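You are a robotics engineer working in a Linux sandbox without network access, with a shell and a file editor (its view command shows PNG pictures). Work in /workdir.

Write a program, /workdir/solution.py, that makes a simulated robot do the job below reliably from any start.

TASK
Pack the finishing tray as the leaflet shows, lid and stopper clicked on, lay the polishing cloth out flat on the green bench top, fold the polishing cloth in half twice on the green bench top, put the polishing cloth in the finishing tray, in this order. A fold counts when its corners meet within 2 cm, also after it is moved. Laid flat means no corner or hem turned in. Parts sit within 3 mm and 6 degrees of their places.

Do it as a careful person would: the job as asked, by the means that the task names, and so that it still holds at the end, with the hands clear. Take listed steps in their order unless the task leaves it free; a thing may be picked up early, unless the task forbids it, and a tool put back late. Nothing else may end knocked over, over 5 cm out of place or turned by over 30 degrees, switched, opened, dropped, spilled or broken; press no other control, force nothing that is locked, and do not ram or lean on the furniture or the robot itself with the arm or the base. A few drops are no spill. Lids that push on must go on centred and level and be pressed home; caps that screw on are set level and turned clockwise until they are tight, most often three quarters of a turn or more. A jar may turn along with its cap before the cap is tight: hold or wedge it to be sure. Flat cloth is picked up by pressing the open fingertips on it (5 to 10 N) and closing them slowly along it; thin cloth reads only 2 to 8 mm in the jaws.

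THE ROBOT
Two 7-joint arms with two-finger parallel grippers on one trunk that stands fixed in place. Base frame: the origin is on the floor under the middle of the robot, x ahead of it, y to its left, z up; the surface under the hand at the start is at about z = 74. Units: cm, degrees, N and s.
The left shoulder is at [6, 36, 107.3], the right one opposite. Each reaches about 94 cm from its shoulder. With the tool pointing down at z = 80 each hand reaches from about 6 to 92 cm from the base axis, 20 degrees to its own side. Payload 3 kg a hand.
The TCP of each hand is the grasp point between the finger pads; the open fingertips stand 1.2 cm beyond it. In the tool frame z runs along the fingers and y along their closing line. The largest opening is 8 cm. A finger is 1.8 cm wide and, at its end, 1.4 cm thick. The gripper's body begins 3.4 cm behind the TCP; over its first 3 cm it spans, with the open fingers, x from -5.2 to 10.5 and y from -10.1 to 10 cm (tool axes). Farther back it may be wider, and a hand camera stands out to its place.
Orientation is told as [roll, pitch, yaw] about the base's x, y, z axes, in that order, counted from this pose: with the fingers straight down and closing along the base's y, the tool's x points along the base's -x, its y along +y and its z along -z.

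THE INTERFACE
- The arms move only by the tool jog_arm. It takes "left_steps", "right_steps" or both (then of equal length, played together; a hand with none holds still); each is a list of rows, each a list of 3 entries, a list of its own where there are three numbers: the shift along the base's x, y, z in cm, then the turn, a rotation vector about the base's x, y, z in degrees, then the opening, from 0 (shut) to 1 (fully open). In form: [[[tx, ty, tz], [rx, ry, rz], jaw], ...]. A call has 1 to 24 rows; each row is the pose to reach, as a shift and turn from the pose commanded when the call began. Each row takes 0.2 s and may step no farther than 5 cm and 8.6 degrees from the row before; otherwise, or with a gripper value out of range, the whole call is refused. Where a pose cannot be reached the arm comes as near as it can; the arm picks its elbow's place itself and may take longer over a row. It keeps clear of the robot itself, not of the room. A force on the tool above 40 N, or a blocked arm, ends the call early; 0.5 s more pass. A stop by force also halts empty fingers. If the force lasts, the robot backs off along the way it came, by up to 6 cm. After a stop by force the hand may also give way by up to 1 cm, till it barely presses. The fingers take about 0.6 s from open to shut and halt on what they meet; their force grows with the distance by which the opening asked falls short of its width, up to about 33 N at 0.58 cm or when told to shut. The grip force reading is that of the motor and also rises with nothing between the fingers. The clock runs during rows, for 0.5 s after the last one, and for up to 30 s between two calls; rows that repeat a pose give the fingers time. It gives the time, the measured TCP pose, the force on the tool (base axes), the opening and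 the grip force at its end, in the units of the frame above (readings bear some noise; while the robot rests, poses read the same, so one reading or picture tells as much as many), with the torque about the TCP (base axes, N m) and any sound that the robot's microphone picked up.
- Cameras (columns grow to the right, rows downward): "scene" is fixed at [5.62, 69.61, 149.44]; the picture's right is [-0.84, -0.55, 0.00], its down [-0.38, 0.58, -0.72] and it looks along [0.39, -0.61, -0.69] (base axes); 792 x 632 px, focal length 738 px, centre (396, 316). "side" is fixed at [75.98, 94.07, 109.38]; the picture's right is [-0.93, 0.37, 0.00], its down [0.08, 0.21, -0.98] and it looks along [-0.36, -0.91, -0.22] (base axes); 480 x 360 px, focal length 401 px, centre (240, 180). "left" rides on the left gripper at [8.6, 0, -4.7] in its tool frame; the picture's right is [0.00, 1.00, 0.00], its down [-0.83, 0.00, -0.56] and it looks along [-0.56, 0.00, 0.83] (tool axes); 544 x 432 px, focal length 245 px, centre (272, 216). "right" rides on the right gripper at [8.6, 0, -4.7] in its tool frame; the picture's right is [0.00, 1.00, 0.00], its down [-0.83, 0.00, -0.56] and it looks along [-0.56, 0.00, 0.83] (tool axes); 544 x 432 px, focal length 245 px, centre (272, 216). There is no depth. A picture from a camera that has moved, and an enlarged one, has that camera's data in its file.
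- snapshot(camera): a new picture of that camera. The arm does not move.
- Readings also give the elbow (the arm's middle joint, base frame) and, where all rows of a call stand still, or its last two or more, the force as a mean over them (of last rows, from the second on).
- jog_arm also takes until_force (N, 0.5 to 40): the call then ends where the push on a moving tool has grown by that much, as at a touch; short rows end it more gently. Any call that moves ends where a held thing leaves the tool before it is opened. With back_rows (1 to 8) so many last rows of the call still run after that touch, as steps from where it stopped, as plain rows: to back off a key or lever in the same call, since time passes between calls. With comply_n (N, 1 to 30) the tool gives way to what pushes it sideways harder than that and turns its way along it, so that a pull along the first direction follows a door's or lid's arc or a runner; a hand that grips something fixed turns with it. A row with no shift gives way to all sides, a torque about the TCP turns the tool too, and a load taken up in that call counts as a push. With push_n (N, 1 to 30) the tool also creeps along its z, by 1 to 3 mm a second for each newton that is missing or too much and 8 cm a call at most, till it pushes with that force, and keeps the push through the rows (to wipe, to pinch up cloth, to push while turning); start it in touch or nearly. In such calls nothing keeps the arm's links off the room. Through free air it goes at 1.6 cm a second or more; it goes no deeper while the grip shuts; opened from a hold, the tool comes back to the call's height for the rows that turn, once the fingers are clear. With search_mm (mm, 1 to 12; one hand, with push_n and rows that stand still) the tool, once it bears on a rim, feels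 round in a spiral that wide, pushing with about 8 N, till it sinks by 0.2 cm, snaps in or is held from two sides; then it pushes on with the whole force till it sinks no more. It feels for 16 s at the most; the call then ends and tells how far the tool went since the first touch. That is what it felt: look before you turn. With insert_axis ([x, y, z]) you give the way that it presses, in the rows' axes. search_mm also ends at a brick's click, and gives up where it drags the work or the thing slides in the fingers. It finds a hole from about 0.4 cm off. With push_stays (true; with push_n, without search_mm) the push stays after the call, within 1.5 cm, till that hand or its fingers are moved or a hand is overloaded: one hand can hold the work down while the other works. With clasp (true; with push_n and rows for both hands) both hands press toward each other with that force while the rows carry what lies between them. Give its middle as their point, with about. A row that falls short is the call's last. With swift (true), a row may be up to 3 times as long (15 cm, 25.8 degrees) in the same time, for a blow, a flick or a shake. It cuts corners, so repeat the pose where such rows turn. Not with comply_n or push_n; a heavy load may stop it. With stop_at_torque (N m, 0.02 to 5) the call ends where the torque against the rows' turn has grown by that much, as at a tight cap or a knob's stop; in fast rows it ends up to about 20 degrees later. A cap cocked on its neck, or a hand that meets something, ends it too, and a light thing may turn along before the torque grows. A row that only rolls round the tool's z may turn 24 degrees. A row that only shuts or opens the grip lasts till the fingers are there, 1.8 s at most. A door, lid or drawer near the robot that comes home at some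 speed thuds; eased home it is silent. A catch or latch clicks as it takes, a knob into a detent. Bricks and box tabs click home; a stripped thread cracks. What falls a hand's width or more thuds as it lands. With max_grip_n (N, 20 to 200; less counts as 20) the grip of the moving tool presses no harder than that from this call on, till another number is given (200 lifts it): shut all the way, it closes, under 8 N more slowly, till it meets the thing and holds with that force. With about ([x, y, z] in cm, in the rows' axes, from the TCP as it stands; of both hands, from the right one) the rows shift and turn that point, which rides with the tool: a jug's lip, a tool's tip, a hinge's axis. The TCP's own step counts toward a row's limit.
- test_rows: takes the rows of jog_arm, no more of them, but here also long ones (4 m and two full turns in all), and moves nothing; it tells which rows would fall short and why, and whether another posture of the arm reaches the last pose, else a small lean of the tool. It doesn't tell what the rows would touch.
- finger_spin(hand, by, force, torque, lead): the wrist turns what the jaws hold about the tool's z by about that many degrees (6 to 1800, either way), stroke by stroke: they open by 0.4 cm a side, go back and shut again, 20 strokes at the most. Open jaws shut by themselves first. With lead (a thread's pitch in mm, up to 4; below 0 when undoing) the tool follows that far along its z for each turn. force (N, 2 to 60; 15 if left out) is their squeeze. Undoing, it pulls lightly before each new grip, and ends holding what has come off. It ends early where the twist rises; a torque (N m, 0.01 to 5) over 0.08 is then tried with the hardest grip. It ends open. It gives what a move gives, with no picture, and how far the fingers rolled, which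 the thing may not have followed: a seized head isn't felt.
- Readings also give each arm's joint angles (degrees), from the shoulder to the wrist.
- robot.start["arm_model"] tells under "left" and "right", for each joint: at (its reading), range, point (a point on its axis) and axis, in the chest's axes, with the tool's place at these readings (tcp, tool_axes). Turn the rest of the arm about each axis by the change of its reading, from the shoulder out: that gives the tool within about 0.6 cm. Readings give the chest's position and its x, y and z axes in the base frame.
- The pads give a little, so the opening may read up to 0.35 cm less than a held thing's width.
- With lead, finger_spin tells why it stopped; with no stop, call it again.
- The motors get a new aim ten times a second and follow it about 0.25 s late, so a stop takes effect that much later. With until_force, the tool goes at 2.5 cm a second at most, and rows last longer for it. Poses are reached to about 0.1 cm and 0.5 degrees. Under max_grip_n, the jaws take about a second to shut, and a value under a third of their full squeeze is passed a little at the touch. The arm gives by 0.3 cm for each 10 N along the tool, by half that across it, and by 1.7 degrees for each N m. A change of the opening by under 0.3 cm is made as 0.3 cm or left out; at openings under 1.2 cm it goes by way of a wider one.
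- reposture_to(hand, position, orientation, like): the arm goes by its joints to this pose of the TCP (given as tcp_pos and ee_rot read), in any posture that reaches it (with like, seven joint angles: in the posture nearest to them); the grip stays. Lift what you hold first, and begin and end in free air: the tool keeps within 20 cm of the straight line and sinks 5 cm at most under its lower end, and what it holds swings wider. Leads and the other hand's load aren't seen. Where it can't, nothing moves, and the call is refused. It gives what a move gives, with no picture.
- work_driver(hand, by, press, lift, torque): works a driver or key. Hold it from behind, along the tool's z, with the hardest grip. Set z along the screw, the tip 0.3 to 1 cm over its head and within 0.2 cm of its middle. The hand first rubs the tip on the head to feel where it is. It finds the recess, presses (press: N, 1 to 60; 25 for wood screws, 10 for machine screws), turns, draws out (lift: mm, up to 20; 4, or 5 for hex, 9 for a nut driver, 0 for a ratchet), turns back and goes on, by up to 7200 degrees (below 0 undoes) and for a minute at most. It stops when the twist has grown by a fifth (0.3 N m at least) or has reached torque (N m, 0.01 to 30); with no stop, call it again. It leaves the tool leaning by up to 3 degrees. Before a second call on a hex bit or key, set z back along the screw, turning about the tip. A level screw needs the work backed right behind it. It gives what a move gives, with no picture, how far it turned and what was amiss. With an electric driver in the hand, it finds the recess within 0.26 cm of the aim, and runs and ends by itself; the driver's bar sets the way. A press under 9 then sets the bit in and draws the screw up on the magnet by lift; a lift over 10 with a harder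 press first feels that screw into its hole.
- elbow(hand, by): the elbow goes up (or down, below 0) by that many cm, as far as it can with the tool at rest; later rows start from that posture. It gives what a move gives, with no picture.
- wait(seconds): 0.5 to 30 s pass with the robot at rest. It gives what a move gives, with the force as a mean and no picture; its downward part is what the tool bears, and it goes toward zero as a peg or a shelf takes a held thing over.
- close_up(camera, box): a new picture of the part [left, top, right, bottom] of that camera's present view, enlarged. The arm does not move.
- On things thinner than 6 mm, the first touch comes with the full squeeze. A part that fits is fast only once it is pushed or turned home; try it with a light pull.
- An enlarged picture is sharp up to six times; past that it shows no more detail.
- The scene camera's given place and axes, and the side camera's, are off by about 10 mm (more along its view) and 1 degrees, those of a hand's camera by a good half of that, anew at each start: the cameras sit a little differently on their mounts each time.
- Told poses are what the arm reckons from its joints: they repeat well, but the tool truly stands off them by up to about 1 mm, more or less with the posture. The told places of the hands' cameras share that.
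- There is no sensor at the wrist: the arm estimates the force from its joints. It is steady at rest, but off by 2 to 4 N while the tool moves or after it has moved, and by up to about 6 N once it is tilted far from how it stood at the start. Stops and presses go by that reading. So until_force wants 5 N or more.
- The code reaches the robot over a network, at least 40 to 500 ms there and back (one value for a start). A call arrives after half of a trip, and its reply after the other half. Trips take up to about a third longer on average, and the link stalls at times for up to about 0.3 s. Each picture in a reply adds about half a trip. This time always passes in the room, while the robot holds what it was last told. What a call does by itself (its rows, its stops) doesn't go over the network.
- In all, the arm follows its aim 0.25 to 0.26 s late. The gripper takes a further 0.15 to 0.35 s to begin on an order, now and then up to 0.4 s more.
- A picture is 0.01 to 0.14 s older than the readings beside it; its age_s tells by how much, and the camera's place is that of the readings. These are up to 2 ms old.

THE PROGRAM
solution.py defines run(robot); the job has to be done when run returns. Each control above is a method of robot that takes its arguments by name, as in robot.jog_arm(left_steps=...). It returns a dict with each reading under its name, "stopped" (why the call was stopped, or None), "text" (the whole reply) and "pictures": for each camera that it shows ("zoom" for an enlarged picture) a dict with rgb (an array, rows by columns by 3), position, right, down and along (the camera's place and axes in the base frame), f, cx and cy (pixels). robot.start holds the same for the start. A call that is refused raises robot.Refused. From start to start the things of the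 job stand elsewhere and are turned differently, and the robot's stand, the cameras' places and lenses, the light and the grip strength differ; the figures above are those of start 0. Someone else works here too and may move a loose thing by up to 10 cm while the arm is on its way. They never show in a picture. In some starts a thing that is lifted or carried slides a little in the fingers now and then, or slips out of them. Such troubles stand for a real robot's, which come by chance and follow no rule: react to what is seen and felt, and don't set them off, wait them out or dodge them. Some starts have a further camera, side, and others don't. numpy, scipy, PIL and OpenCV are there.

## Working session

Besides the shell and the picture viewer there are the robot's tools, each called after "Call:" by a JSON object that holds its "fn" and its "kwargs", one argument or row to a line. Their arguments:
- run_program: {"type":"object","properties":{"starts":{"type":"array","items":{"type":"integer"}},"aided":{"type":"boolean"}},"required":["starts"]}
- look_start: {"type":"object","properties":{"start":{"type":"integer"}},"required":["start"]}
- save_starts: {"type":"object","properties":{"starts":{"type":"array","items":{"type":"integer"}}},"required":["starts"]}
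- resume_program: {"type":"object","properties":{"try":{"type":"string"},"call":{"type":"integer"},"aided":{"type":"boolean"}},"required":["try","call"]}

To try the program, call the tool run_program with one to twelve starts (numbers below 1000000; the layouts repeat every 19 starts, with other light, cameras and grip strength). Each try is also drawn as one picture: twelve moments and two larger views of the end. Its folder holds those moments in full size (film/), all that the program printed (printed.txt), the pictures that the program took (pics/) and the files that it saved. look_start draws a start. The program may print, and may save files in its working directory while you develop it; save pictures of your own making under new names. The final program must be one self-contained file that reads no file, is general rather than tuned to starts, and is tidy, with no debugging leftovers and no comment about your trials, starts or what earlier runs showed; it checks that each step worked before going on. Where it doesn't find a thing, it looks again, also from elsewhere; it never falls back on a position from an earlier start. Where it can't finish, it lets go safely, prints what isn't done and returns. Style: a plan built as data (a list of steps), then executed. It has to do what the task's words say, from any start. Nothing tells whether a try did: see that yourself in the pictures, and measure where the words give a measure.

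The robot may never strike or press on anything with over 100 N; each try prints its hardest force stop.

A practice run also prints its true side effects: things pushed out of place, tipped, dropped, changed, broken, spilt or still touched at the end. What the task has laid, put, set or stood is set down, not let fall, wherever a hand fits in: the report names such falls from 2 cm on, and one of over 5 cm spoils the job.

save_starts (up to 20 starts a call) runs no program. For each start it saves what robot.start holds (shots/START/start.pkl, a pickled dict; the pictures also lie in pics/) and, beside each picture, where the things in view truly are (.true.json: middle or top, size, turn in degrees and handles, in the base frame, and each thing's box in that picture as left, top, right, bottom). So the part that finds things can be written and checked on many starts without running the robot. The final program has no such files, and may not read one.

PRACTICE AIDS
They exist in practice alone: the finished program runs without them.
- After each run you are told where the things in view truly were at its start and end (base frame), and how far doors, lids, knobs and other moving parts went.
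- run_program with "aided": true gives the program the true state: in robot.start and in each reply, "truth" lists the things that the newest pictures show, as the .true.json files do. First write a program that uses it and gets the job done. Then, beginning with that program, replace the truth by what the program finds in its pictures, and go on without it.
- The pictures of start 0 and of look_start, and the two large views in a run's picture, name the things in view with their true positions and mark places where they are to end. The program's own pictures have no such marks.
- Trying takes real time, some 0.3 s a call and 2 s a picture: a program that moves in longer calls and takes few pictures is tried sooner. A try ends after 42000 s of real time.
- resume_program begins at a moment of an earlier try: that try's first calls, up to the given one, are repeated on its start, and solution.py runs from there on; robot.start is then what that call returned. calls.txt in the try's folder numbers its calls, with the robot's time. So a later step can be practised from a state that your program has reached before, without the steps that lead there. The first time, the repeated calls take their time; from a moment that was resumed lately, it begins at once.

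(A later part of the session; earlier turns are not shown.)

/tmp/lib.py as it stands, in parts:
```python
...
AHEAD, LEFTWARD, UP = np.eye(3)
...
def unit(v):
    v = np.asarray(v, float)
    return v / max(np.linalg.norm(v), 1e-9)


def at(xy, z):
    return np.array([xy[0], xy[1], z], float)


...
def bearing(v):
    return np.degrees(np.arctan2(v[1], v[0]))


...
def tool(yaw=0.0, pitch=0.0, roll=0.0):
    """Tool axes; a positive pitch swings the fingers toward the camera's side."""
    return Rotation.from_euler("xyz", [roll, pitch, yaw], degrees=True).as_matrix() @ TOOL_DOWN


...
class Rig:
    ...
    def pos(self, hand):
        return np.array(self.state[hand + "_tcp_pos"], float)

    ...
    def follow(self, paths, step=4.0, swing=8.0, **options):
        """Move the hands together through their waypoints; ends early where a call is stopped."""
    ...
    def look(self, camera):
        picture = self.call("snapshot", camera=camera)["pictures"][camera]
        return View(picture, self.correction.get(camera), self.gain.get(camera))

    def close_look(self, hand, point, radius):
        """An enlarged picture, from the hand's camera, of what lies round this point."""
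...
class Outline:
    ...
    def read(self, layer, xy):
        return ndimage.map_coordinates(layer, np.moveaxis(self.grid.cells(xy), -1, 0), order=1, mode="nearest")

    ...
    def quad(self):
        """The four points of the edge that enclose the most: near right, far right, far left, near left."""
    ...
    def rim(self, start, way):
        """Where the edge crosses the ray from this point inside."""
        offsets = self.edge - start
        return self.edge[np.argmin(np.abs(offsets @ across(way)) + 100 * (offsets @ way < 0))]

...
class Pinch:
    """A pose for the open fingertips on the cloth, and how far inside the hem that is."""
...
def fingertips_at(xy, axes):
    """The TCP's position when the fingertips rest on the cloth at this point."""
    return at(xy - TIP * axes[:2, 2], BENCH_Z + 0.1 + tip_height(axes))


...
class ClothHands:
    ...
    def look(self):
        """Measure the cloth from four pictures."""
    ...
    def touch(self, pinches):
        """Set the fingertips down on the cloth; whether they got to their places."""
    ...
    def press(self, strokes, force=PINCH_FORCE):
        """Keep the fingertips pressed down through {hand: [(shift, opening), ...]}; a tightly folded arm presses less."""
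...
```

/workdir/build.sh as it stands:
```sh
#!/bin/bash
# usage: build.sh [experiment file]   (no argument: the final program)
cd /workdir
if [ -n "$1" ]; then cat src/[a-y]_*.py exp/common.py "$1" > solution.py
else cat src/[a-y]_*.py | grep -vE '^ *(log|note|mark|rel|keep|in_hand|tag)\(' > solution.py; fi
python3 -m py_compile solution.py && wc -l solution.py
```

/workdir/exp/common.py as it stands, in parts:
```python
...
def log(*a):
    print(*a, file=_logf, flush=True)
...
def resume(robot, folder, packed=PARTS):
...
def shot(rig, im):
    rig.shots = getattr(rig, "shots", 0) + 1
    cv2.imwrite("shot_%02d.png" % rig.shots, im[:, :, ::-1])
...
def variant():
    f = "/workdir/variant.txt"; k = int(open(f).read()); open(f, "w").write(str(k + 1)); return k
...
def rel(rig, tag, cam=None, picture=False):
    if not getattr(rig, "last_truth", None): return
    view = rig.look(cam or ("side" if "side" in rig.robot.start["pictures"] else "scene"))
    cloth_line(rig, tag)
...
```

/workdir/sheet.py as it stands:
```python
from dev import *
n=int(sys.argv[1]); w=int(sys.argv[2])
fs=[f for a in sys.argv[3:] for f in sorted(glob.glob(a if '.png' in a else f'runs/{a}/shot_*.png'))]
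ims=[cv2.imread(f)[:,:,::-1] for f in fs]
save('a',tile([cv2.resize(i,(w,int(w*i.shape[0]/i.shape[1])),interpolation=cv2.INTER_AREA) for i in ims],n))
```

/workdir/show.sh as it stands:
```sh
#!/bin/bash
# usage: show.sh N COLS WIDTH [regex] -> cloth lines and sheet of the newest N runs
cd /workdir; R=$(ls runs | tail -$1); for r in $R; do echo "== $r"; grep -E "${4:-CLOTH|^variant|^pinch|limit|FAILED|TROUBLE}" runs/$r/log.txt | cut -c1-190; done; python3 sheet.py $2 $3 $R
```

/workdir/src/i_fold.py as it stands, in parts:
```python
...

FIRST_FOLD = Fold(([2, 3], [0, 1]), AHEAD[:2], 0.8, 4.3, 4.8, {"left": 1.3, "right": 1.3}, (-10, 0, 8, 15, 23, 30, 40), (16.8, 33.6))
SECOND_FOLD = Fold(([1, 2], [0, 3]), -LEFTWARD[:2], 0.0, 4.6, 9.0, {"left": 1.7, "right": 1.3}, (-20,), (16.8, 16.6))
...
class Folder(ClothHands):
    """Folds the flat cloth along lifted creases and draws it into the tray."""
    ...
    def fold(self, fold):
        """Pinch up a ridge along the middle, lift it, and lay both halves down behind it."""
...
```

Call:
{"fn": "resume_program", "kwargs": {
  "try": "095_start4",
  "call": 303,
  "aided": true
}}

```text
start 4: the program ran to its end; ended at 682 s after 49 calls; force stops 0; side effects: none; picture: runs/098_start4/film.png
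truly, at the start (base frame, cm): wax tin middle [46.9, 28.8, 76.0], turned 95.0 degrees; teak oil bottle middle [62.5, 27.2, 78.1], turned 109.0 degrees; cork rubbing block middle [50.4, 2.7, 75.8], turned -119.0 degrees; wax tin lid middle [39.9, 18.5, 74.6], turned -78.0 degrees; bottle stopper middle [55.4, 25.5, 75.2], turned 103.0 degrees; polishing cloth middle [75.5, 12.7, 75.8], its own corners [[68.7, 18.2, 74.1], [64.8, 8.3, 74.3], [86.6, 14.8, 74.3], [83.4, 20.5, 74.1]], 25% lying open; green bench top top [63.5, -15.0, 74.0], turned -90.0 degrees; finishing tray top [48.5, -48.0, 74.6], turned -90.0 degrees; leaflet middle [80.6, -20.0, 87.3], turned -88.0 degrees; finishing tray middle [52.0, -48.0, 75.4], turned -90.0 degrees
truly, at the end (base frame, cm): wax tin middle [63.2, -40.5, 77.2], turned 117.0 degrees; teak oil bottle middle [63.2, -48.3, 79.3], turned 75.0 degrees; cork rubbing block middle [63.1, -55.6, 77.0], turned -90.0 degrees; wax tin lid middle [63.2, -40.5, 79.0], turned -116.0 degrees; bottle stopper middle [63.2, -48.3, 83.4], turned 73.0 degrees; polishing cloth middle [53.3, -15.6, 74.9], its own corners [[46.0, -6.7, 74.1], [42.2, -9.9, 74.1], [50.5, -11.1, 74.1], [57.6, -3.6, 74.1]], 33% lying open; green bench top top [63.5, -15.0, 74.0], turned -90.0 degrees; finishing tray top [48.5, -48.0, 74.6], turned -90.0 degrees
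Could not fold the cloth in half again: the cloth's corners do not meet
undone ['fold the cloth in half again', 'put the cloth in the tray']
```

```bash
cd /workdir; ./show.sh 1 5 330 'CLOTH|^variant|^pinch|limit|FAILED|TROUBLE|^smooth|left the'
```

```text
== 098_start4
variant []
CLOTH #7 look1  A1.00 slack 0.6 ext [33.5 33.6] 35.3,18.4,0.1 34.1,-14.2,0.4 67.5,-16.2,0.1 68.6,17.6,0.1 | pairs 32.6 33.3 top 0.8 open 1.00
pinch left stretch 42 tare 0.4 z 0.04 w 0.20 right stretch 42 tare 0.5 z 0.09 w 0.22
pinched 0.2 0.22
CLOTH #16 hang 31.9,11.0,4.3 28.4,-21.2,2.0 29.5,-22.9,1.6 31.8,10.4,1.8 | pairs 2.1 2.6 top 18.3 open 0.11
CLOTH #26 look2 fold A0.50 slack 9.3 ext [16.8 34.2] 44.9,11.7,0.1 42.6,-21.0,0.5 42.5,-22.5,0.1 43.6,11.3,0.1 | pairs 1.4 1.6 top 1.3 open 0.51
pinch left stretch 65 tare 0.2 z -0.01 w 0.17 right stretch 38 tare -0.5 z 0.05 w 0.20
pinched 0.17 0.2
CLOTH #37 hang 43.9,4.3,1.1 40.7,5.3,3.8 49.2,-3.4,0.1 49.6,11.2,0.1 | spread 14.6 top 18.8 open 0.14
CLOTH #49 look3 fold A0.31 slack 14.4 ext [24.9 19.5] 46.0,-6.7,0.1 42.2,-9.9,0.1 50.5,-11.1,0.1 57.6,-3.6,0.1 | pairs 5.0 6.3 top 2.8 open 0.33
TROUBLE fold the cloth in half again the cloth's corners do not meet
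```

View /workdir/v/a.png

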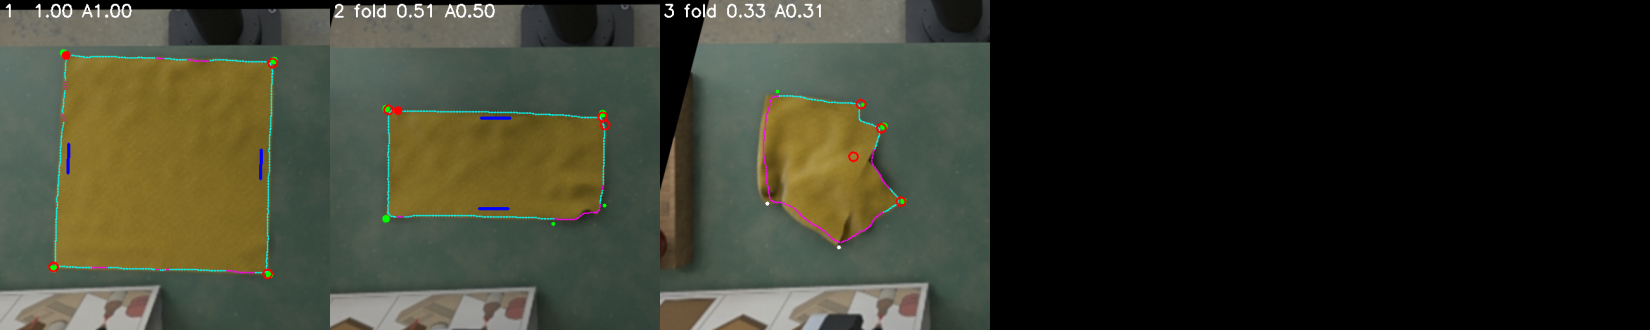

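```bash
cd /workdir && for r in 050 051 052 053 054 055 056; do d=$(ls -d runs/${r}_* | head -1); echo "== $d"; grep -vE "^#|^poses|^move|^ ?\[" $d/log.txt | sed -E 's/ A[0-9]+ sides \[[^]]*\]//; s/( -?[0-9.]+,-?[0-9.]+,-?[0-9.]+){4}//' | cut -c1-140 | head -14; done; head -c 1500 exp/g2.py
```

```text
== runs/050_start0
CLOTH #9 look1 fold2 | spread 1.5 top 1.6 open 0.26
pinch right stretch 41 tare 0.4 z 0.23 w 0.28 
CLOTH #16 pinched [0.28] | spread 1.3 top 4.6 open 0.23
CLOTH #18 up | spread 6.1 top 11.0 open 0.20
CLOTH #23 over | pairs 0.9 1.2 top 11.0 open 0.29
CLOTH #25 down | spread 14.5 top 3.9 open 0.31
CLOTH #30 in | spread 14.0 top 3.6 open 0.34
== runs/051_start0
CLOTH #9 look1 fold2 | spread 1.5 top 1.6 open 0.26
pinch right stretch 41 tare 0.2 z 0.06 w 0.20 
CLOTH #17 pinched [0.2] | spread 2.2 top 4.3 open 0.25
CLOTH #19 up | spread 7.4 top 11.0 open 0.21
CLOTH #24 over | spread 11.6 top 11.0 open 0.25
CLOTH #26 down | spread 11.1 top 3.9 open 0.26
CLOTH #31 in | spread 10.7 top 3.8 open 0.26
== runs/052_start0
CLOTH #9 look1 fold2 | spread 1.5 top 1.6 open 0.26
CLOTH #15 swept 0.72 | spread 1.5 top 2.2 open 0.24
CLOTH #19 before rim | spread 1.3 top 7.2 open 0.21
CLOTH #21 down | spread 0.6 top 4.0 open 0.23
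CLOTH #25 in | spread 0.6 top 2.2 open 0.26
== runs/053_start0
CLOTH #9 look1 fold2 | spread 1.5 top 1.6 open 0.26
CLOTH #16 swept 0.36 | spread 2.4 top 3.4 open 0.23
CLOTH #21 over | pairs 0.9 6.4 top 19.5 open 0.17
CLOTH #26 down | spread 8.1 top 6.5 open 0.21
CLOTH #30 in | spread 10.1 top 5.9 open 0.23
== runs/054_start0
CLOTH #7 look1 fold1 | pairs 0.2 0.7 top 0.8 open 0.52
variant (5.6, 4, 0.6, 0, 3.5)
pinch left stretch 54 tare -0.1 z 0.08 w 0.28  right stretch 37 tare -0.1 z 0.14 w 0.20 
CLOTH #15 pinched [0.28, 0.2] | pairs 1.2 1.4 top 4.4 open 0.46
CLOTH #18 hang | spread 8.4 top 17.7 open 0.10
CLOTH #21 end | spread 8.7 top 4.4 open 0.27
CLOTH #26 free | spread 8.7 top 4.3 open 0.29
== runs/055_start0
CLOTH #7 look1 fold1 | pairs 0.2 0.7 top 0.8 open 0.52
variant (5.6, 9, 1.6, 20, 3.5)
pinch left stretch 54 tare -0.2 z 0.09 w 0.24  right stretch 37 tare 0.8 z 0.12 w 0.32 
CLOTH #15 pinched [0.24, 0.32] | pairs 0.3 0.5 top 4.4 open 0.45
CLOTH #18 hang | spread 3.6 top 17.9 open 0.07
CLOTH #20 end | spread 2.4 top 3.5 open 0.24
CLOTH #25 free | spread 2.3 top 1.9 open 0.27
== runs/056_start0
CLOTH #7 look1 fold1 | pairs 0.2 0.7 top 0.8 open 0.52
variant (6.5, 6, 3.0, 0, 3.5)
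pinch left stretch 53 tare -0.2 z 0.08 w 0.24  right stretch 38 tare 0.0 z 0.13 w 0.32 
CLOTH #15 pinched [0.24, 0.28] | pairs 0.8 1.5 top 5.1 open 0.41
CLOTH #18 hang | spread 2.7 top 18.3 open 0.07
CLOTH #20 end | spread 3.6 top 5.8 open 0.22
CLOTH #25 free | spread 3.6 top 4.4 open 0.25
def run(robot):
    rig, site, pk = resume(robot, "041_start7")
    h = "left"
    rig.move(h, rig.pos(h) + UP * 4, step=1)
    xy = np.array([30.0, 19.5])
    away = bearing(xy - SHOULDER[h][:2])
    for yaw, pitch, forces in ((away, 35, (7, 10)), (away, 25, (7, 10)), (away + 45, 35, (7,)), (away - 45, 35, (7,)), (away, 15, (3, 5, 7)), (away, 6, (2, 3, 4, 5))):
        axes = tool(yaw, pitch)
        if not reachable(h, at(xy, 75.3), axes): print("no", yaw, pitch, stretch(h, at(xy, 75.3), axes)); continue
        site.travel(h, at(xy, 78), axes, 0.52, height=82)
        for f in forces:
            rig.move(h, at(xy, 74.6 + tip_height(axes)), axes, step=0.5)
            zero = rig.call("wait", seconds=0.5)[h + "_wrist_force"][2]
            rig.move(h, rig.pos(h) - UP, step=0.2, until_force=5.0)
            out = []
            for k in range(4):
                r = rig.call("jog_arm", **{h + "_steps": [[[0, 0, 0], [0, 0, 0], rig.jaw[h]]] * 5}, push_n=f)
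                out.append("%.2f:%.0f/%.0f%s" % (r[h + "_tcp_pos"][2] - 74 - tip_height(axes), r[h + "_mean force"][2], r[h + "_wrist_force"][2], " STOP" + r["stopped"][71:76] if r["stopped"] else ""))
                if r["stopped"]: break
            print("yaw %.0f pitch %d stretch %.0f f %d zero %.1f" % (yaw, pitch, stretch(h, at(xy, 75.3), axes), f, zero), np.round(r[h + "_joint angles"]), " ".join(out))
        rig.move(h, rig.pos(h) + UP * 4)
```

```bash
cd /workdir && for r in 057 058 059 060 061 062 063 064; do d=$(ls -d runs/${r}_* | head -1); echo "== $d $(grep -E "^variant|pinched|swept|free| in " $d/log.txt | sed -E 's/ A[0-9]+ sides \[[^]]*\]//; s/( -?[0-9.]+,-?[0-9.]+,-?[0-9.]+){4}//; s/CLOTH #[0-9]+//; s/top.*//' | cut -c1-100 | head -5 | tr '\n' ';')"; done; cat exp/s3.py | head -30
```

```text
== runs/057_start0 variant {'inset': 5.0, 'wf': 5.0};#12  t=643 (5s) r [40.13, -0.21, 75.59] [0, -15, 0] w5.60 F[-0.2, -0.8, 1.9] e10 s; pinched [0.48, 0.2] | pairs 1.5 1.7 ; free | spread 9.9 ;
== runs/058_start0 variant {'drift': 0.45, 'shift': 1.6, 'wf': 4.6};#12  t=643 (5s) r [36.44, 1.41, 75.66] [0, -15, 0] w5.60 F[-0.7, -0.2, 2.0] e11 s; pinched [0.44, 1.2] | pairs 0.3 0.6 ; free | spread 2.2 ;
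== runs/059_start0 variant {'slow': True};#11  t=642 (3s) l [50.36, -0.08, 75.58] [0, -15, -180] w5.52 F[-0.5, 1.3, 0.0] e24 s;#12  t=644 (5s) r [36.41, -0.22, 75.64] [0, -15, 0] w5.60 F[0.8, -0.7, 2.7] e11 s; pinched [0.24, 0.24] | pairs 0.2 0.5 ; free | spread 2.9 ;
== runs/060_start0 variant {'inset': 3.4, 'wf': 7.0, 'wn': 5.0};#12  t=643 (4s) r [38.49, 0.03, 75.61] [0, -15, 0] w4.96 F[0.1, 1.1, 2.6] e11 s; pinched [0.32, 0.2] | pairs 0.8 1.7 ; free | spread 11.7 ;
== runs/061_start0 variant {'drift': 0.45, 'shift': 2.2}; pinched [0.32, 1.12] | pairs 0.6 1.1 ; free | spread 12.7 ;
== runs/062_start0 variant {'inset': 0.6}; pinched [0.28, 0.36] | pairs 0.3 0.6 ; free | spread 1.4 ;
== runs/063_start0 variant {'drift': 0.45, 'shift': 1.65, 'wf': 4.4, 'wn': 4.4, 'inset': 0.9};#12  t=644 (5s) r [36.05, 1.7, 75.64] [0, -15, 0] w4.44 F[0.0, -0.4, 3.4] e12 s; pinched [0.36, 0.24] | pairs 0.2 0.6 ; free | spread 3.7 ;
== runs/064_start0 variant {'drift': 0.45, 'shift': 2.2, 'inset': 0.9, 'force': 6};#12  t=644 (5s) r [36.02, 2.27, 75.64] [0, -15, 0] w5.60 F[0.0, -0.7, 2.5] e13 s; pinched [0.24, 0.36] | pairs 0.2 0.6 ; free | spread 3.4 ;
def crease(self, outline, ends, way, landing, wn=5.6, wf=5.6, force=10, drift=0.0, inset=1.3, shift=0.0, rows=15, high=0.6, slow=False):
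    rig, line, poses, pins = self.rig, unit(ends[0] - ends[1]), {}, {}
    for h in HANDS:
        near = h == "right"
        axes = tool(bearing(-SIDE[h] * line), -15.0)
        spot = outline.rim(np.mean(ends, 0), SIDE[h] * line) - (inset if near else 1.3) * SIDE[h] * line
        poses[h] = (at(spot, BENCH_Z + 0.1 + tip_height(axes)), axes)
        pins[h] = Pinch(0.0, poses[h][0] - shift * at(way, 0), axes, wn if near else wf, 0, drift * at(way, 0))
    if slow:
        press = self.press
        self.press = lambda strokes, f: press({h: [(0 * s, w) for s, w in st] for h, st in strokes.items()}, f)
    self.pinch(pins, force, rows)
    centre, spin = (poses["left"][0] + poses["right"][0]) / 2, turn(UP, wrap(bearing(way) + 90 - bearing(line), 180))
    hang = CLOTH_SIDE / 2 - 2.0
    pole = at(across(way), 0)
    def path(profile, jaw=None, roll=0):
        legs = {h: [at(landing - back * way, position[2] + height) + spin @ at(position - centre, 0)
                    for back, height in profile] for h, (position, _) in poses.items()}
        return {h: [(p, turn(pole, roll or self.lean(h, p, spin @ poses[h][1], pole)) @ spin @ poses[h][1], jaw) for p in legs[h]]
                for h in HANDS}
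    rig.follow({h: [(poses[h][0] + UP * (hang - 2), None, None)] + path([(DRAG, hang + 2)])[h] for h in HANDS}, step=2.0)
    rig.call("wait", seconds=1.0)
    rel(rig, "hang")
    rig.follow(path([(DRAG - 2, hang + 0.5), (DRAG - 12, hang - 3.5), (DRAG - 18, hang / 2 - 1), (2, high + 0.6), (0, high)]), step=1.6)
    c = [path([(-1.5 * s, high)], 3.0 * s / 8) for s in (.25, .5, .75, 1, 1, 1, 1)]
    rig.follow({h: [x[h][0] for x in c] for h in HANDS})
    rig.follow(path([(-1.5, 9)]), step=1.5)
    self.where = landing - 7 * way
    rel(rig, "free"); zoom(rig, at(landing - 7 * way, 76), "free", "side", 12)
def run(robot):
```

```bash
cd /workdir && sed -i 's/AHEAD\[:2\], 0.8, 4.3, 4.8,/AHEAD[:2], 0.0, 4.3, 5.5,/' src/i_fold.py && cat > exp/e5.py <<'EOF'
import dataclasses
def lip(ch, run=1.8, depth=1.4, f=3.2, w=4.6, **k):
    rig, o = ch.rig, ch.outline; q = o.quad(); line = unit(q[[1, 2]].mean(0) - q[[0, 3]].mean(0))
    O = o.rim(q.mean(0), -line); A = tool(bearing(line)); h = "right"
    ch.touch({h: Pinch(0, fingertips_at(O + depth * line, A), A, w)})
    ch.press({h: [(at(s * line, 0), w) for s in np.r_[np.linspace(0, run, 8), run, run]]}, f)
    rig.follow({h: [(rig.pos(h) + UP * 3, None, None), (at(O + 4 * line, 84), None, None)]}, step=1.0)
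    im = rig.close_look(h, at(O, 74.2), 9).rgb; shot(rig, cv2.resize(im, (521, 521))); rel(rig, "lip")
    ch.fold(dataclasses.replace(SECOND_FOLD, **k))
def run(robot):
    V = eval(open("/workdir/variants.txt").read()); folder, fn, v = V[variant() % len(V)]; log("variant", fn, v)
    rig, site, pk = resume(robot, folder)
    ch = Folder(site); ch.where = ch.middle; ch.look()
    try: globals()[fn](ch, **v)
    except Trouble as e: log("TROUBLE", e)
EOF
cat > variants.txt <<'EOF'
[('095_start4','lip',dict(run=2.0,force=7.0,pitches=(-15,),insets=dict(left=1.7,right=1.3)))]
EOF
./build.sh exp/e5.py
```

```text
2340 solution.py
```

Call:
{"fn": "resume_program", "kwargs": {
  "try": "096_start4",
  "call": 322,
  "aided": true
}}

```text
start 4: the program ran to its end; ended at 698 s after 37 calls; force stops 0; side effects: none; picture: runs/099_start4/film.png
truly, at the start (base frame, cm): wax tin middle [46.9, 28.8, 76.0], turned 95.0 degrees; teak oil bottle middle [62.5, 27.2, 78.1], turned 109.0 degrees; cork rubbing block middle [50.4, 2.7, 75.8], turned -119.0 degrees; wax tin lid middle [39.9, 18.5, 74.6], turned -78.0 degrees; bottle stopper middle [55.4, 25.5, 75.2], turned 103.0 degrees; polishing cloth middle [75.5, 12.7, 75.8], its own corners [[68.7, 18.2, 74.1], [64.8, 8.3, 74.3], [86.6, 14.8, 74.3], [83.4, 20.5, 74.1]], 25% lying open; green bench top top [63.5, -15.0, 74.0], turned -90.0 degrees; finishing tray top [48.5, -48.0, 74.6], turned -90.0 degrees; leaflet middle [80.6, -20.0, 87.3], turned -88.0 degrees; finishing tray middle [52.0, -48.0, 75.4], turned -90.0 degrees
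truly, at the end (base frame, cm): wax tin middle [63.2, -40.5, 77.2], turned 117.0 degrees; teak oil bottle middle [63.2, -48.3, 79.3], turned 75.0 degrees; cork rubbing block middle [63.1, -55.6, 77.0], turned -90.0 degrees; wax tin lid middle [63.2, -40.5, 79.0], turned -116.0 degrees; bottle stopper middle [63.2, -48.3, 83.4], turned 73.0 degrees; polishing cloth middle [50.8, -15.6, 74.6], its own corners [[42.2, -7.7, 74.1], [42.8, -8.3, 74.1], [47.5, -7.3, 74.1], [49.4, -3.8, 74.1]], 29% lying open; green bench top top [63.5, -15.0, 74.0], turned -90.0 degrees; finishing tray top [48.5, -48.0, 74.6], turned -90.0 degrees
```

```bash
cd /workdir; ./show.sh 1 3 400 'CLOTH|^variant|^pinch|limit|FAILED|TROUBLE|^smooth|left the'
```

```text
== 099_start4
variant lip {'run': 2.0, 'force': 7.0, 'pitches': (-15,), 'insets': {'left': 1.7, 'right': 1.3}}
CLOTH #7 look1  A0.51 slack 8.6 ext [16.9 33.6] 42.4,10.7,0.1 42.3,-22.2,0.5 42.3,-22.8,0.1 42.5,11.0,0.1 | pairs 0.3 0.7 top 1.1 open 0.49
CLOTH #15 lip 42.9,10.6,0.1 42.7,-22.0,0.5 42.6,-22.6,0.1 43.0,10.9,0.1 | pairs 0.3 0.7 top 0.8 open 0.52
pinch left stretch 63 tare 0.9 z 0.01 w 0.28 right stretch 38 tare -0.4 z -0.05 w 0.20
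pinched 0.28 0.2
CLOTH #26 hang 41.4,6.2,2.6 41.4,2.9,2.3 45.2,0.2,0.1 46.9,6.7,0.1 | spread 7.5 top 18.6 open 0.10
CLOTH #37 look2 fold A0.27 slack 12.9 ext [18.7 20.1] 42.2,-7.7,0.1 42.8,-8.3,0.1 47.5,-7.3,0.1 49.4,-3.8,0.1 | spread 8.2 top 2.7 open 0.29
TROUBLE the cloth's corners do not meet
```

View /workdir/v/a.png

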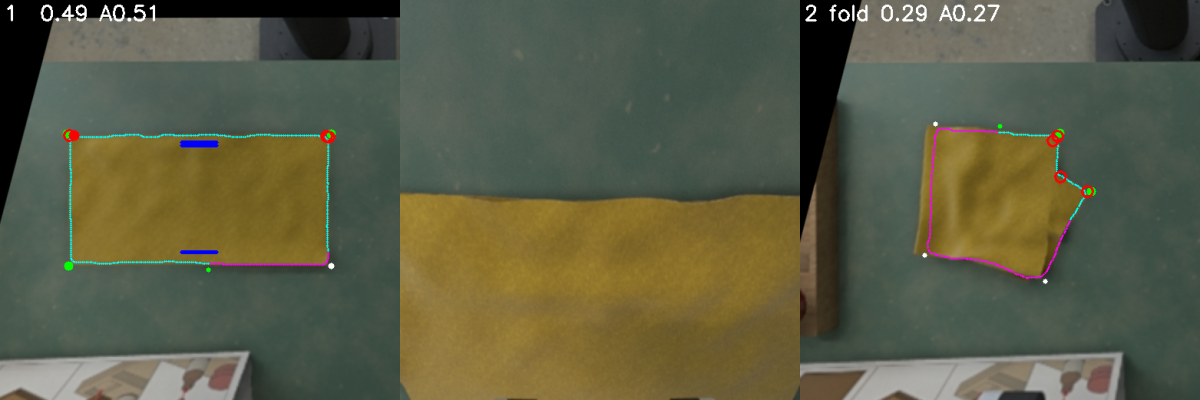

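```bash
cd /workdir && wc -l src/* && cat src/i_fold.py src/j_plan.py
```

```text
    75 src/a_head.py
   201 src/b_rig.py
   101 src/c_see.py
   320 src/d_parts.py
   249 src/e_bench.py
   386 src/f_pack.py
   211 src/g_sheet.py
   423 src/h_cloth.py
   173 src/i_fold.py
    59 src/j_plan.py
  2198 total


# ---------------------------------------------------------------- folding and stowing the cloth

HALF_HANG = CLOTH_SIDE / 2 - 2.0
DRAG = 27.0
SPINE_OPENING = 4.6
SPINE_DEPTH = 3.0


@dataclass(frozen=True, eq=False)
class Fold:
    """The corners between which the crease runs, the way it is carried, how it is pinched, and the size that results.

    The first fold leaves a narrow lip of the lower layer showing, by which the second one lifts both layers.
    """
    sides: tuple
    way: np.ndarray
    lip: float
    opening: float
    force: float
    insets: dict
    pitches: tuple
    size: tuple


FIRST_FOLD = Fold(([2, 3], [0, 1]), AHEAD[:2], 0.0, 4.3, 5.5, {"left": 1.3, "right": 1.3}, (-10, 0, 8, 15, 23, 30, 40), (16.8, 33.6))
SECOND_FOLD = Fold(([1, 2], [0, 3]), -LEFTWARD[:2], 0.0, 4.6, 9.0, {"left": 1.7, "right": 1.3}, (-20,), (16.8, 16.6))


def roomy_y(x, distance):
    """The y at which the right hand, at this x, is that far from its shoulder."""
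    return SHOULDER["right"][1] + np.sqrt(max(distance ** 2 - (x - SHOULDER["right"][0]) ** 2, 0.0))


class Folder(ClothHands):
    """Folds the flat cloth along lifted creases and draws it into the tray."""

    def __init__(self, site):
        super().__init__(site)
        self.tolerance = 0.8

    def check_size(self, size, fold, allowance=0.0):
        """Corners that do not meet make the folded cloth larger by half their distance."""
        excess = size - fold.size
        log("size", size.round(2), "excess", excess.round(2))
        if excess.max() > self.tolerance + allowance or excess.min() < -1.2:
            self.tolerance = min(self.tolerance + 0.1, 1.1)
            raise Trouble("the cloth's corners do not meet")

    def straddles(self, hand, middle, line, fold):
        """Pinches across the crease, where that meets the cloth's edge."""
        outward = SIDE[hand] * line
        spot = self.outline.rim(middle, outward) - fold.insets[hand] * outward
        for pitch in fold.pitches:
            axes = tool(bearing(-outward), pitch)
            position = fingertips_at(spot, axes)
            yield Pinch(abs(pitch) / 30 + max(0.0, ROOMY - stretch(hand, position, axes)) ** 2, position, axes, fold.opening)

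    def landing(self, fold):
        """Where the crease is to come down, so that the hands have room for the step after."""
        if fold is FIRST_FOLD:
            return np.array([self.back - 13.2, max(roomy_y(self.back - 27, 48.0), self.site.tray.foot[1] + 34)])
        bay = self.site.tray.point(CLOTH_BAY)
        return np.array([bay[0], max(roomy_y(bay[0], 44.0), bay[1] + 26)])

    def fold(self, fold):
        """Pinch up a ridge along the middle, lift it, and lay both halves down behind it."""
        rig, quad = self.rig, self.outline.quad()
        ends = [quad[side].mean(0) for side in fold.sides]
        line, landing, pole = unit(ends[0] - ends[1]), self.landing(fold), at(across(fold.way), 0)
        pinches = best_pair(*(self.straddles(h, np.mean(ends, 0) - fold.lip / 2 * fold.way, line, fold) for h in HANDS))
        if not pinches or not self.pinch(pinches, fold.force, together=True):
            raise Trouble("the crease could not be pinched up")
        centre = np.mean([pinch.position for pinch in pinches.values()], 0)
        spin = turn(UP, wrap(bearing(fold.way) + 90 - bearing(line), 180))

        def path(*profile):
            legs = {h: [] for h in HANDS}
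            for (h, pinch), (short, height, opening) in product(pinches.items(), profile):
                middle = np.maximum(landing - short * fold.way, [NEAREST_X, -np.inf])
                position = at(middle, pinch.position[2] + height) + spin @ at(pinch.position - centre, 0)
                axes = turn(pole, self.lean(h, position, spin @ pinch.axes, pole)) @ spin @ pinch.axes
                legs[h].append((position, axes, opening / FULL_OPEN))
            return legs

        lifted = path((DRAG, HALF_HANG + 2, 0))
        rig.follow({h: [(pinches[h].position + UP * (HALF_HANG - 2), None, None)] + lifted[h] for h in HANDS}, step=2.0)
        rig.call("wait", seconds=1.0)
        rel(rig, "hang")
        rig.follow(path((DRAG - 2, HALF_HANG + 0.5, 0), (DRAG - 12, HALF_HANG - 3.5, 0), (DRAG - 18, HALF_HANG / 2 - 1, 0),
                        (2, 1.2, 0), (0, 0.6, 0)), step=1.6)
        rig.follow(path(*[(-opening / 2, 0.6, opening) for opening in (0.75, 1.5, 2.25, 3, 3, 3, 3)]))
        rig.follow(path((-1.5, 9, 3)), step=1.5)
        self.where = landing - 7 * fold.way
        tag("fold")
        self.check_size(extent(self.look().edge), fold)

    def in_tray(self):
        """Look down into the tray; points of the cloth in and round its bay."""
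        site = self.site
        view, bay = site.view_tray(), site.tray.point(CLOTH_BAY, BAY_FLOOR + 0.8)
        grid = Grid(bay[:2] - 20, bay[:2] + 20, 0.125)
        points = grid.points(bay[2])
        cloth = (view.sample(cloth_pixels(view)[0], points) > 0.5) & (site.ground(points)[..., 2] < bay[2])
        keep(self.rig, view, bay, "tray")
        return grid.world(np.argwhere(largest(ndimage.binary_opening(cloth, np.ones((5, 5))))))

    def spine_pinch(self, pitch):
        """A pinch whose inner finger stays on the folded cloth while the outer one sweeps all its layers up."""
        corners = self.outline.quad()[:2]
        outward = across(unit(corners[0] - corners[1]))
        axes = turn(at(across(outward), 0), 3.0) @ tool(bearing(outward) + 90, pitch)
        spot = self.outline.rim(self.outline.centre - 0.7 * AHEAD[:2], outward) - (SPINE_DEPTH - SPINE_OPENING / 2) * outward
        position = at(fingertips_at(spot, axes), BENCH_Z + 0.05 + finger_drop(axes, SPINE_OPENING))
        return Pinch(0.0, position, axes, SPINE_OPENING, drift=-0.465 * at(outward, 0))

    def stow(self):
        """Draw the folded cloth by its spine over the rim and into the tray's bay."""
        rig, site = self.rig, self.site
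        self.in_tray()
        bay, inward = site.tray.point(CLOTH_BAY, BAY_FLOOR), -site.tray.axes[:, 1]
        profile = [bay + along * inward + UP * height for along, height in ((-16, 4.5), (-4, 4.0), (3, 2.5), (6, 0.8))]
        pitch = next((p for p in (0, 5, 10, 15) if all(stretch("right", point + UP * TIP, tool(0, p)) > NEAREST + 0.5
                                                       for point in profile)), 20)
        for _ in range(3):
            site.park("left")
            if self.pinch({"right": self.spine_pinch(pitch)}):
                break
            self.release(["right"])
            self.check_size(extent(self.look().edge), SECOND_FOLD)
        else:
            raise Trouble("the folded cloth could not be pinched up")
        axes = tool(site.tray.yaw, pitch)
        rel(rig, "swept")
        rig.follow({"right": [(point + UP * tip_height(axes), axes, None) for point in profile]}, step=1.5)
        end = rig.pos("right")
        rig.follow({"right": [(end + inward * opening / 2, None, opening / FULL_OPEN) for opening in (1, 2, 3, 3, 3)]
                    + [(end + 1.5 * inward + UP * 6, None, None)]}, step=1.5)
        cloth = self.in_tray()
        if not len(cloth) or not site.in_bay(cloth, -0.5).all():
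            raise Trouble("the cloth is not inside the tray's bay")
        self.check_size(extent(cloth), SECOND_FOLD, 0.8)

    def retrieve(self, cloth):
        """Pinch the cloth up out of the tray and set it down on the bench."""
        rig, site = self.rig, self.site
        spot = cloth[np.argmin(np.linalg.norm(cloth - cloth.mean(0), axis=1))]
        axes = tool(0, self.lean("right", at(spot, 86.0), tool()))
        if not self.pinch({"right": Pinch(0.0, fingertips_at(spot, axes) + UP * BAY_FLOOR, axes, SPINE_OPENING)}):
            raise Trouble("the cloth could not be taken out of the tray")
        high, low = at(self.middle + [8, -14], HANG_Z), at(self.middle + [0, 8], BENCH_Z + 4)
        rig.follow({"right": [(at([high[0], spot[1] + 6], 100), tool(), None), (high, None, None), (low, None, None)]}, step=2.5)
        self.release(["right"])
        self.where = self.middle

    def lay_flat(self):
        """Spread the cloth on the bench, wherever an earlier step has left it."""
        if self.outline is not None:
            cloth = self.in_tray()
            cloth = cloth[self.site.in_bay(cloth, 5.5)]
            if len(cloth) > 500:
                self.retrieve(cloth)
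        self.spread()

    def let_go(self):
        """After a failed step, lower what the hands still hold of the cloth, and open them."""
        rig, hands = self.rig, [h for h in HANDS if self.holds(h)]
        if hands:
            rig.follow({h: [(np.minimum(rig.pos(h), self.site.ground(rig.pos(h)) + UP * 5), None, None)] for h in hands},
                       step=1.0, until_force=10.0)
            self.release(hands)
        self.site.lift_hands()


# ---------------------------------------------------------------- the plan

@dataclass
class Step:
    """An action that checks its own result, how to let go after it fails, and how many steps back the plan then resumes."""
    goal: str
    action: Callable
    let_go: Callable
    tries: int
    back: int = 0


def make_plan(site):
    packer, folder = Packer(site), Folder(site)
    return [
        Step("find the things on the bench", site.survey, site.lift_hands, 3),
        *[Step(f"pack the {part.name}", partial(packer.pack, part), packer.put_aside, 10) for part in PARTS],
        Step("lay the cloth out flat", folder.lay_flat, folder.let_go, 4),
        Step("fold the cloth in half", partial(folder.fold, FIRST_FOLD), folder.let_go, 6, back=1),
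        Step("fold the cloth in half again", partial(folder.fold, SECOND_FOLD), folder.let_go, 6, back=2),
        Step("put the cloth in the tray", folder.stow, folder.let_go, 4, back=3),
    ]


def attempt(robot, goal, action):
    """Carry the action out; whether it worked."""
    try:
        action()
    except (Trouble, robot.Refused) as trouble:
        print(f"Could not {goal}: {trouble}")
        log("TROUBLE", goal, trouble)
        return False
    log("DONE", goal)
    return True


def execute(robot, plan):
    """Work through the plan; the steps that remain undone."""
    index = 0
    while index < len(plan):
        step = plan[index]
        if attempt(robot, step.goal, step.action):
            index += 1
            continue
        attempt(robot, "let go", step.let_go)
        step.tries -= 1
        if not step.tries:
            break
        index -= step.back
    return plan[index:]


def run(robot):
    site = Workplace(Rig(robot))
    undone = execute(robot, make_plan(site))
    attempt(robot, "take the hands clear", site.lift_hands)
    print("Not done: " + ", ".join(step.goal for step in undone) if undone else "The job is done.")
```

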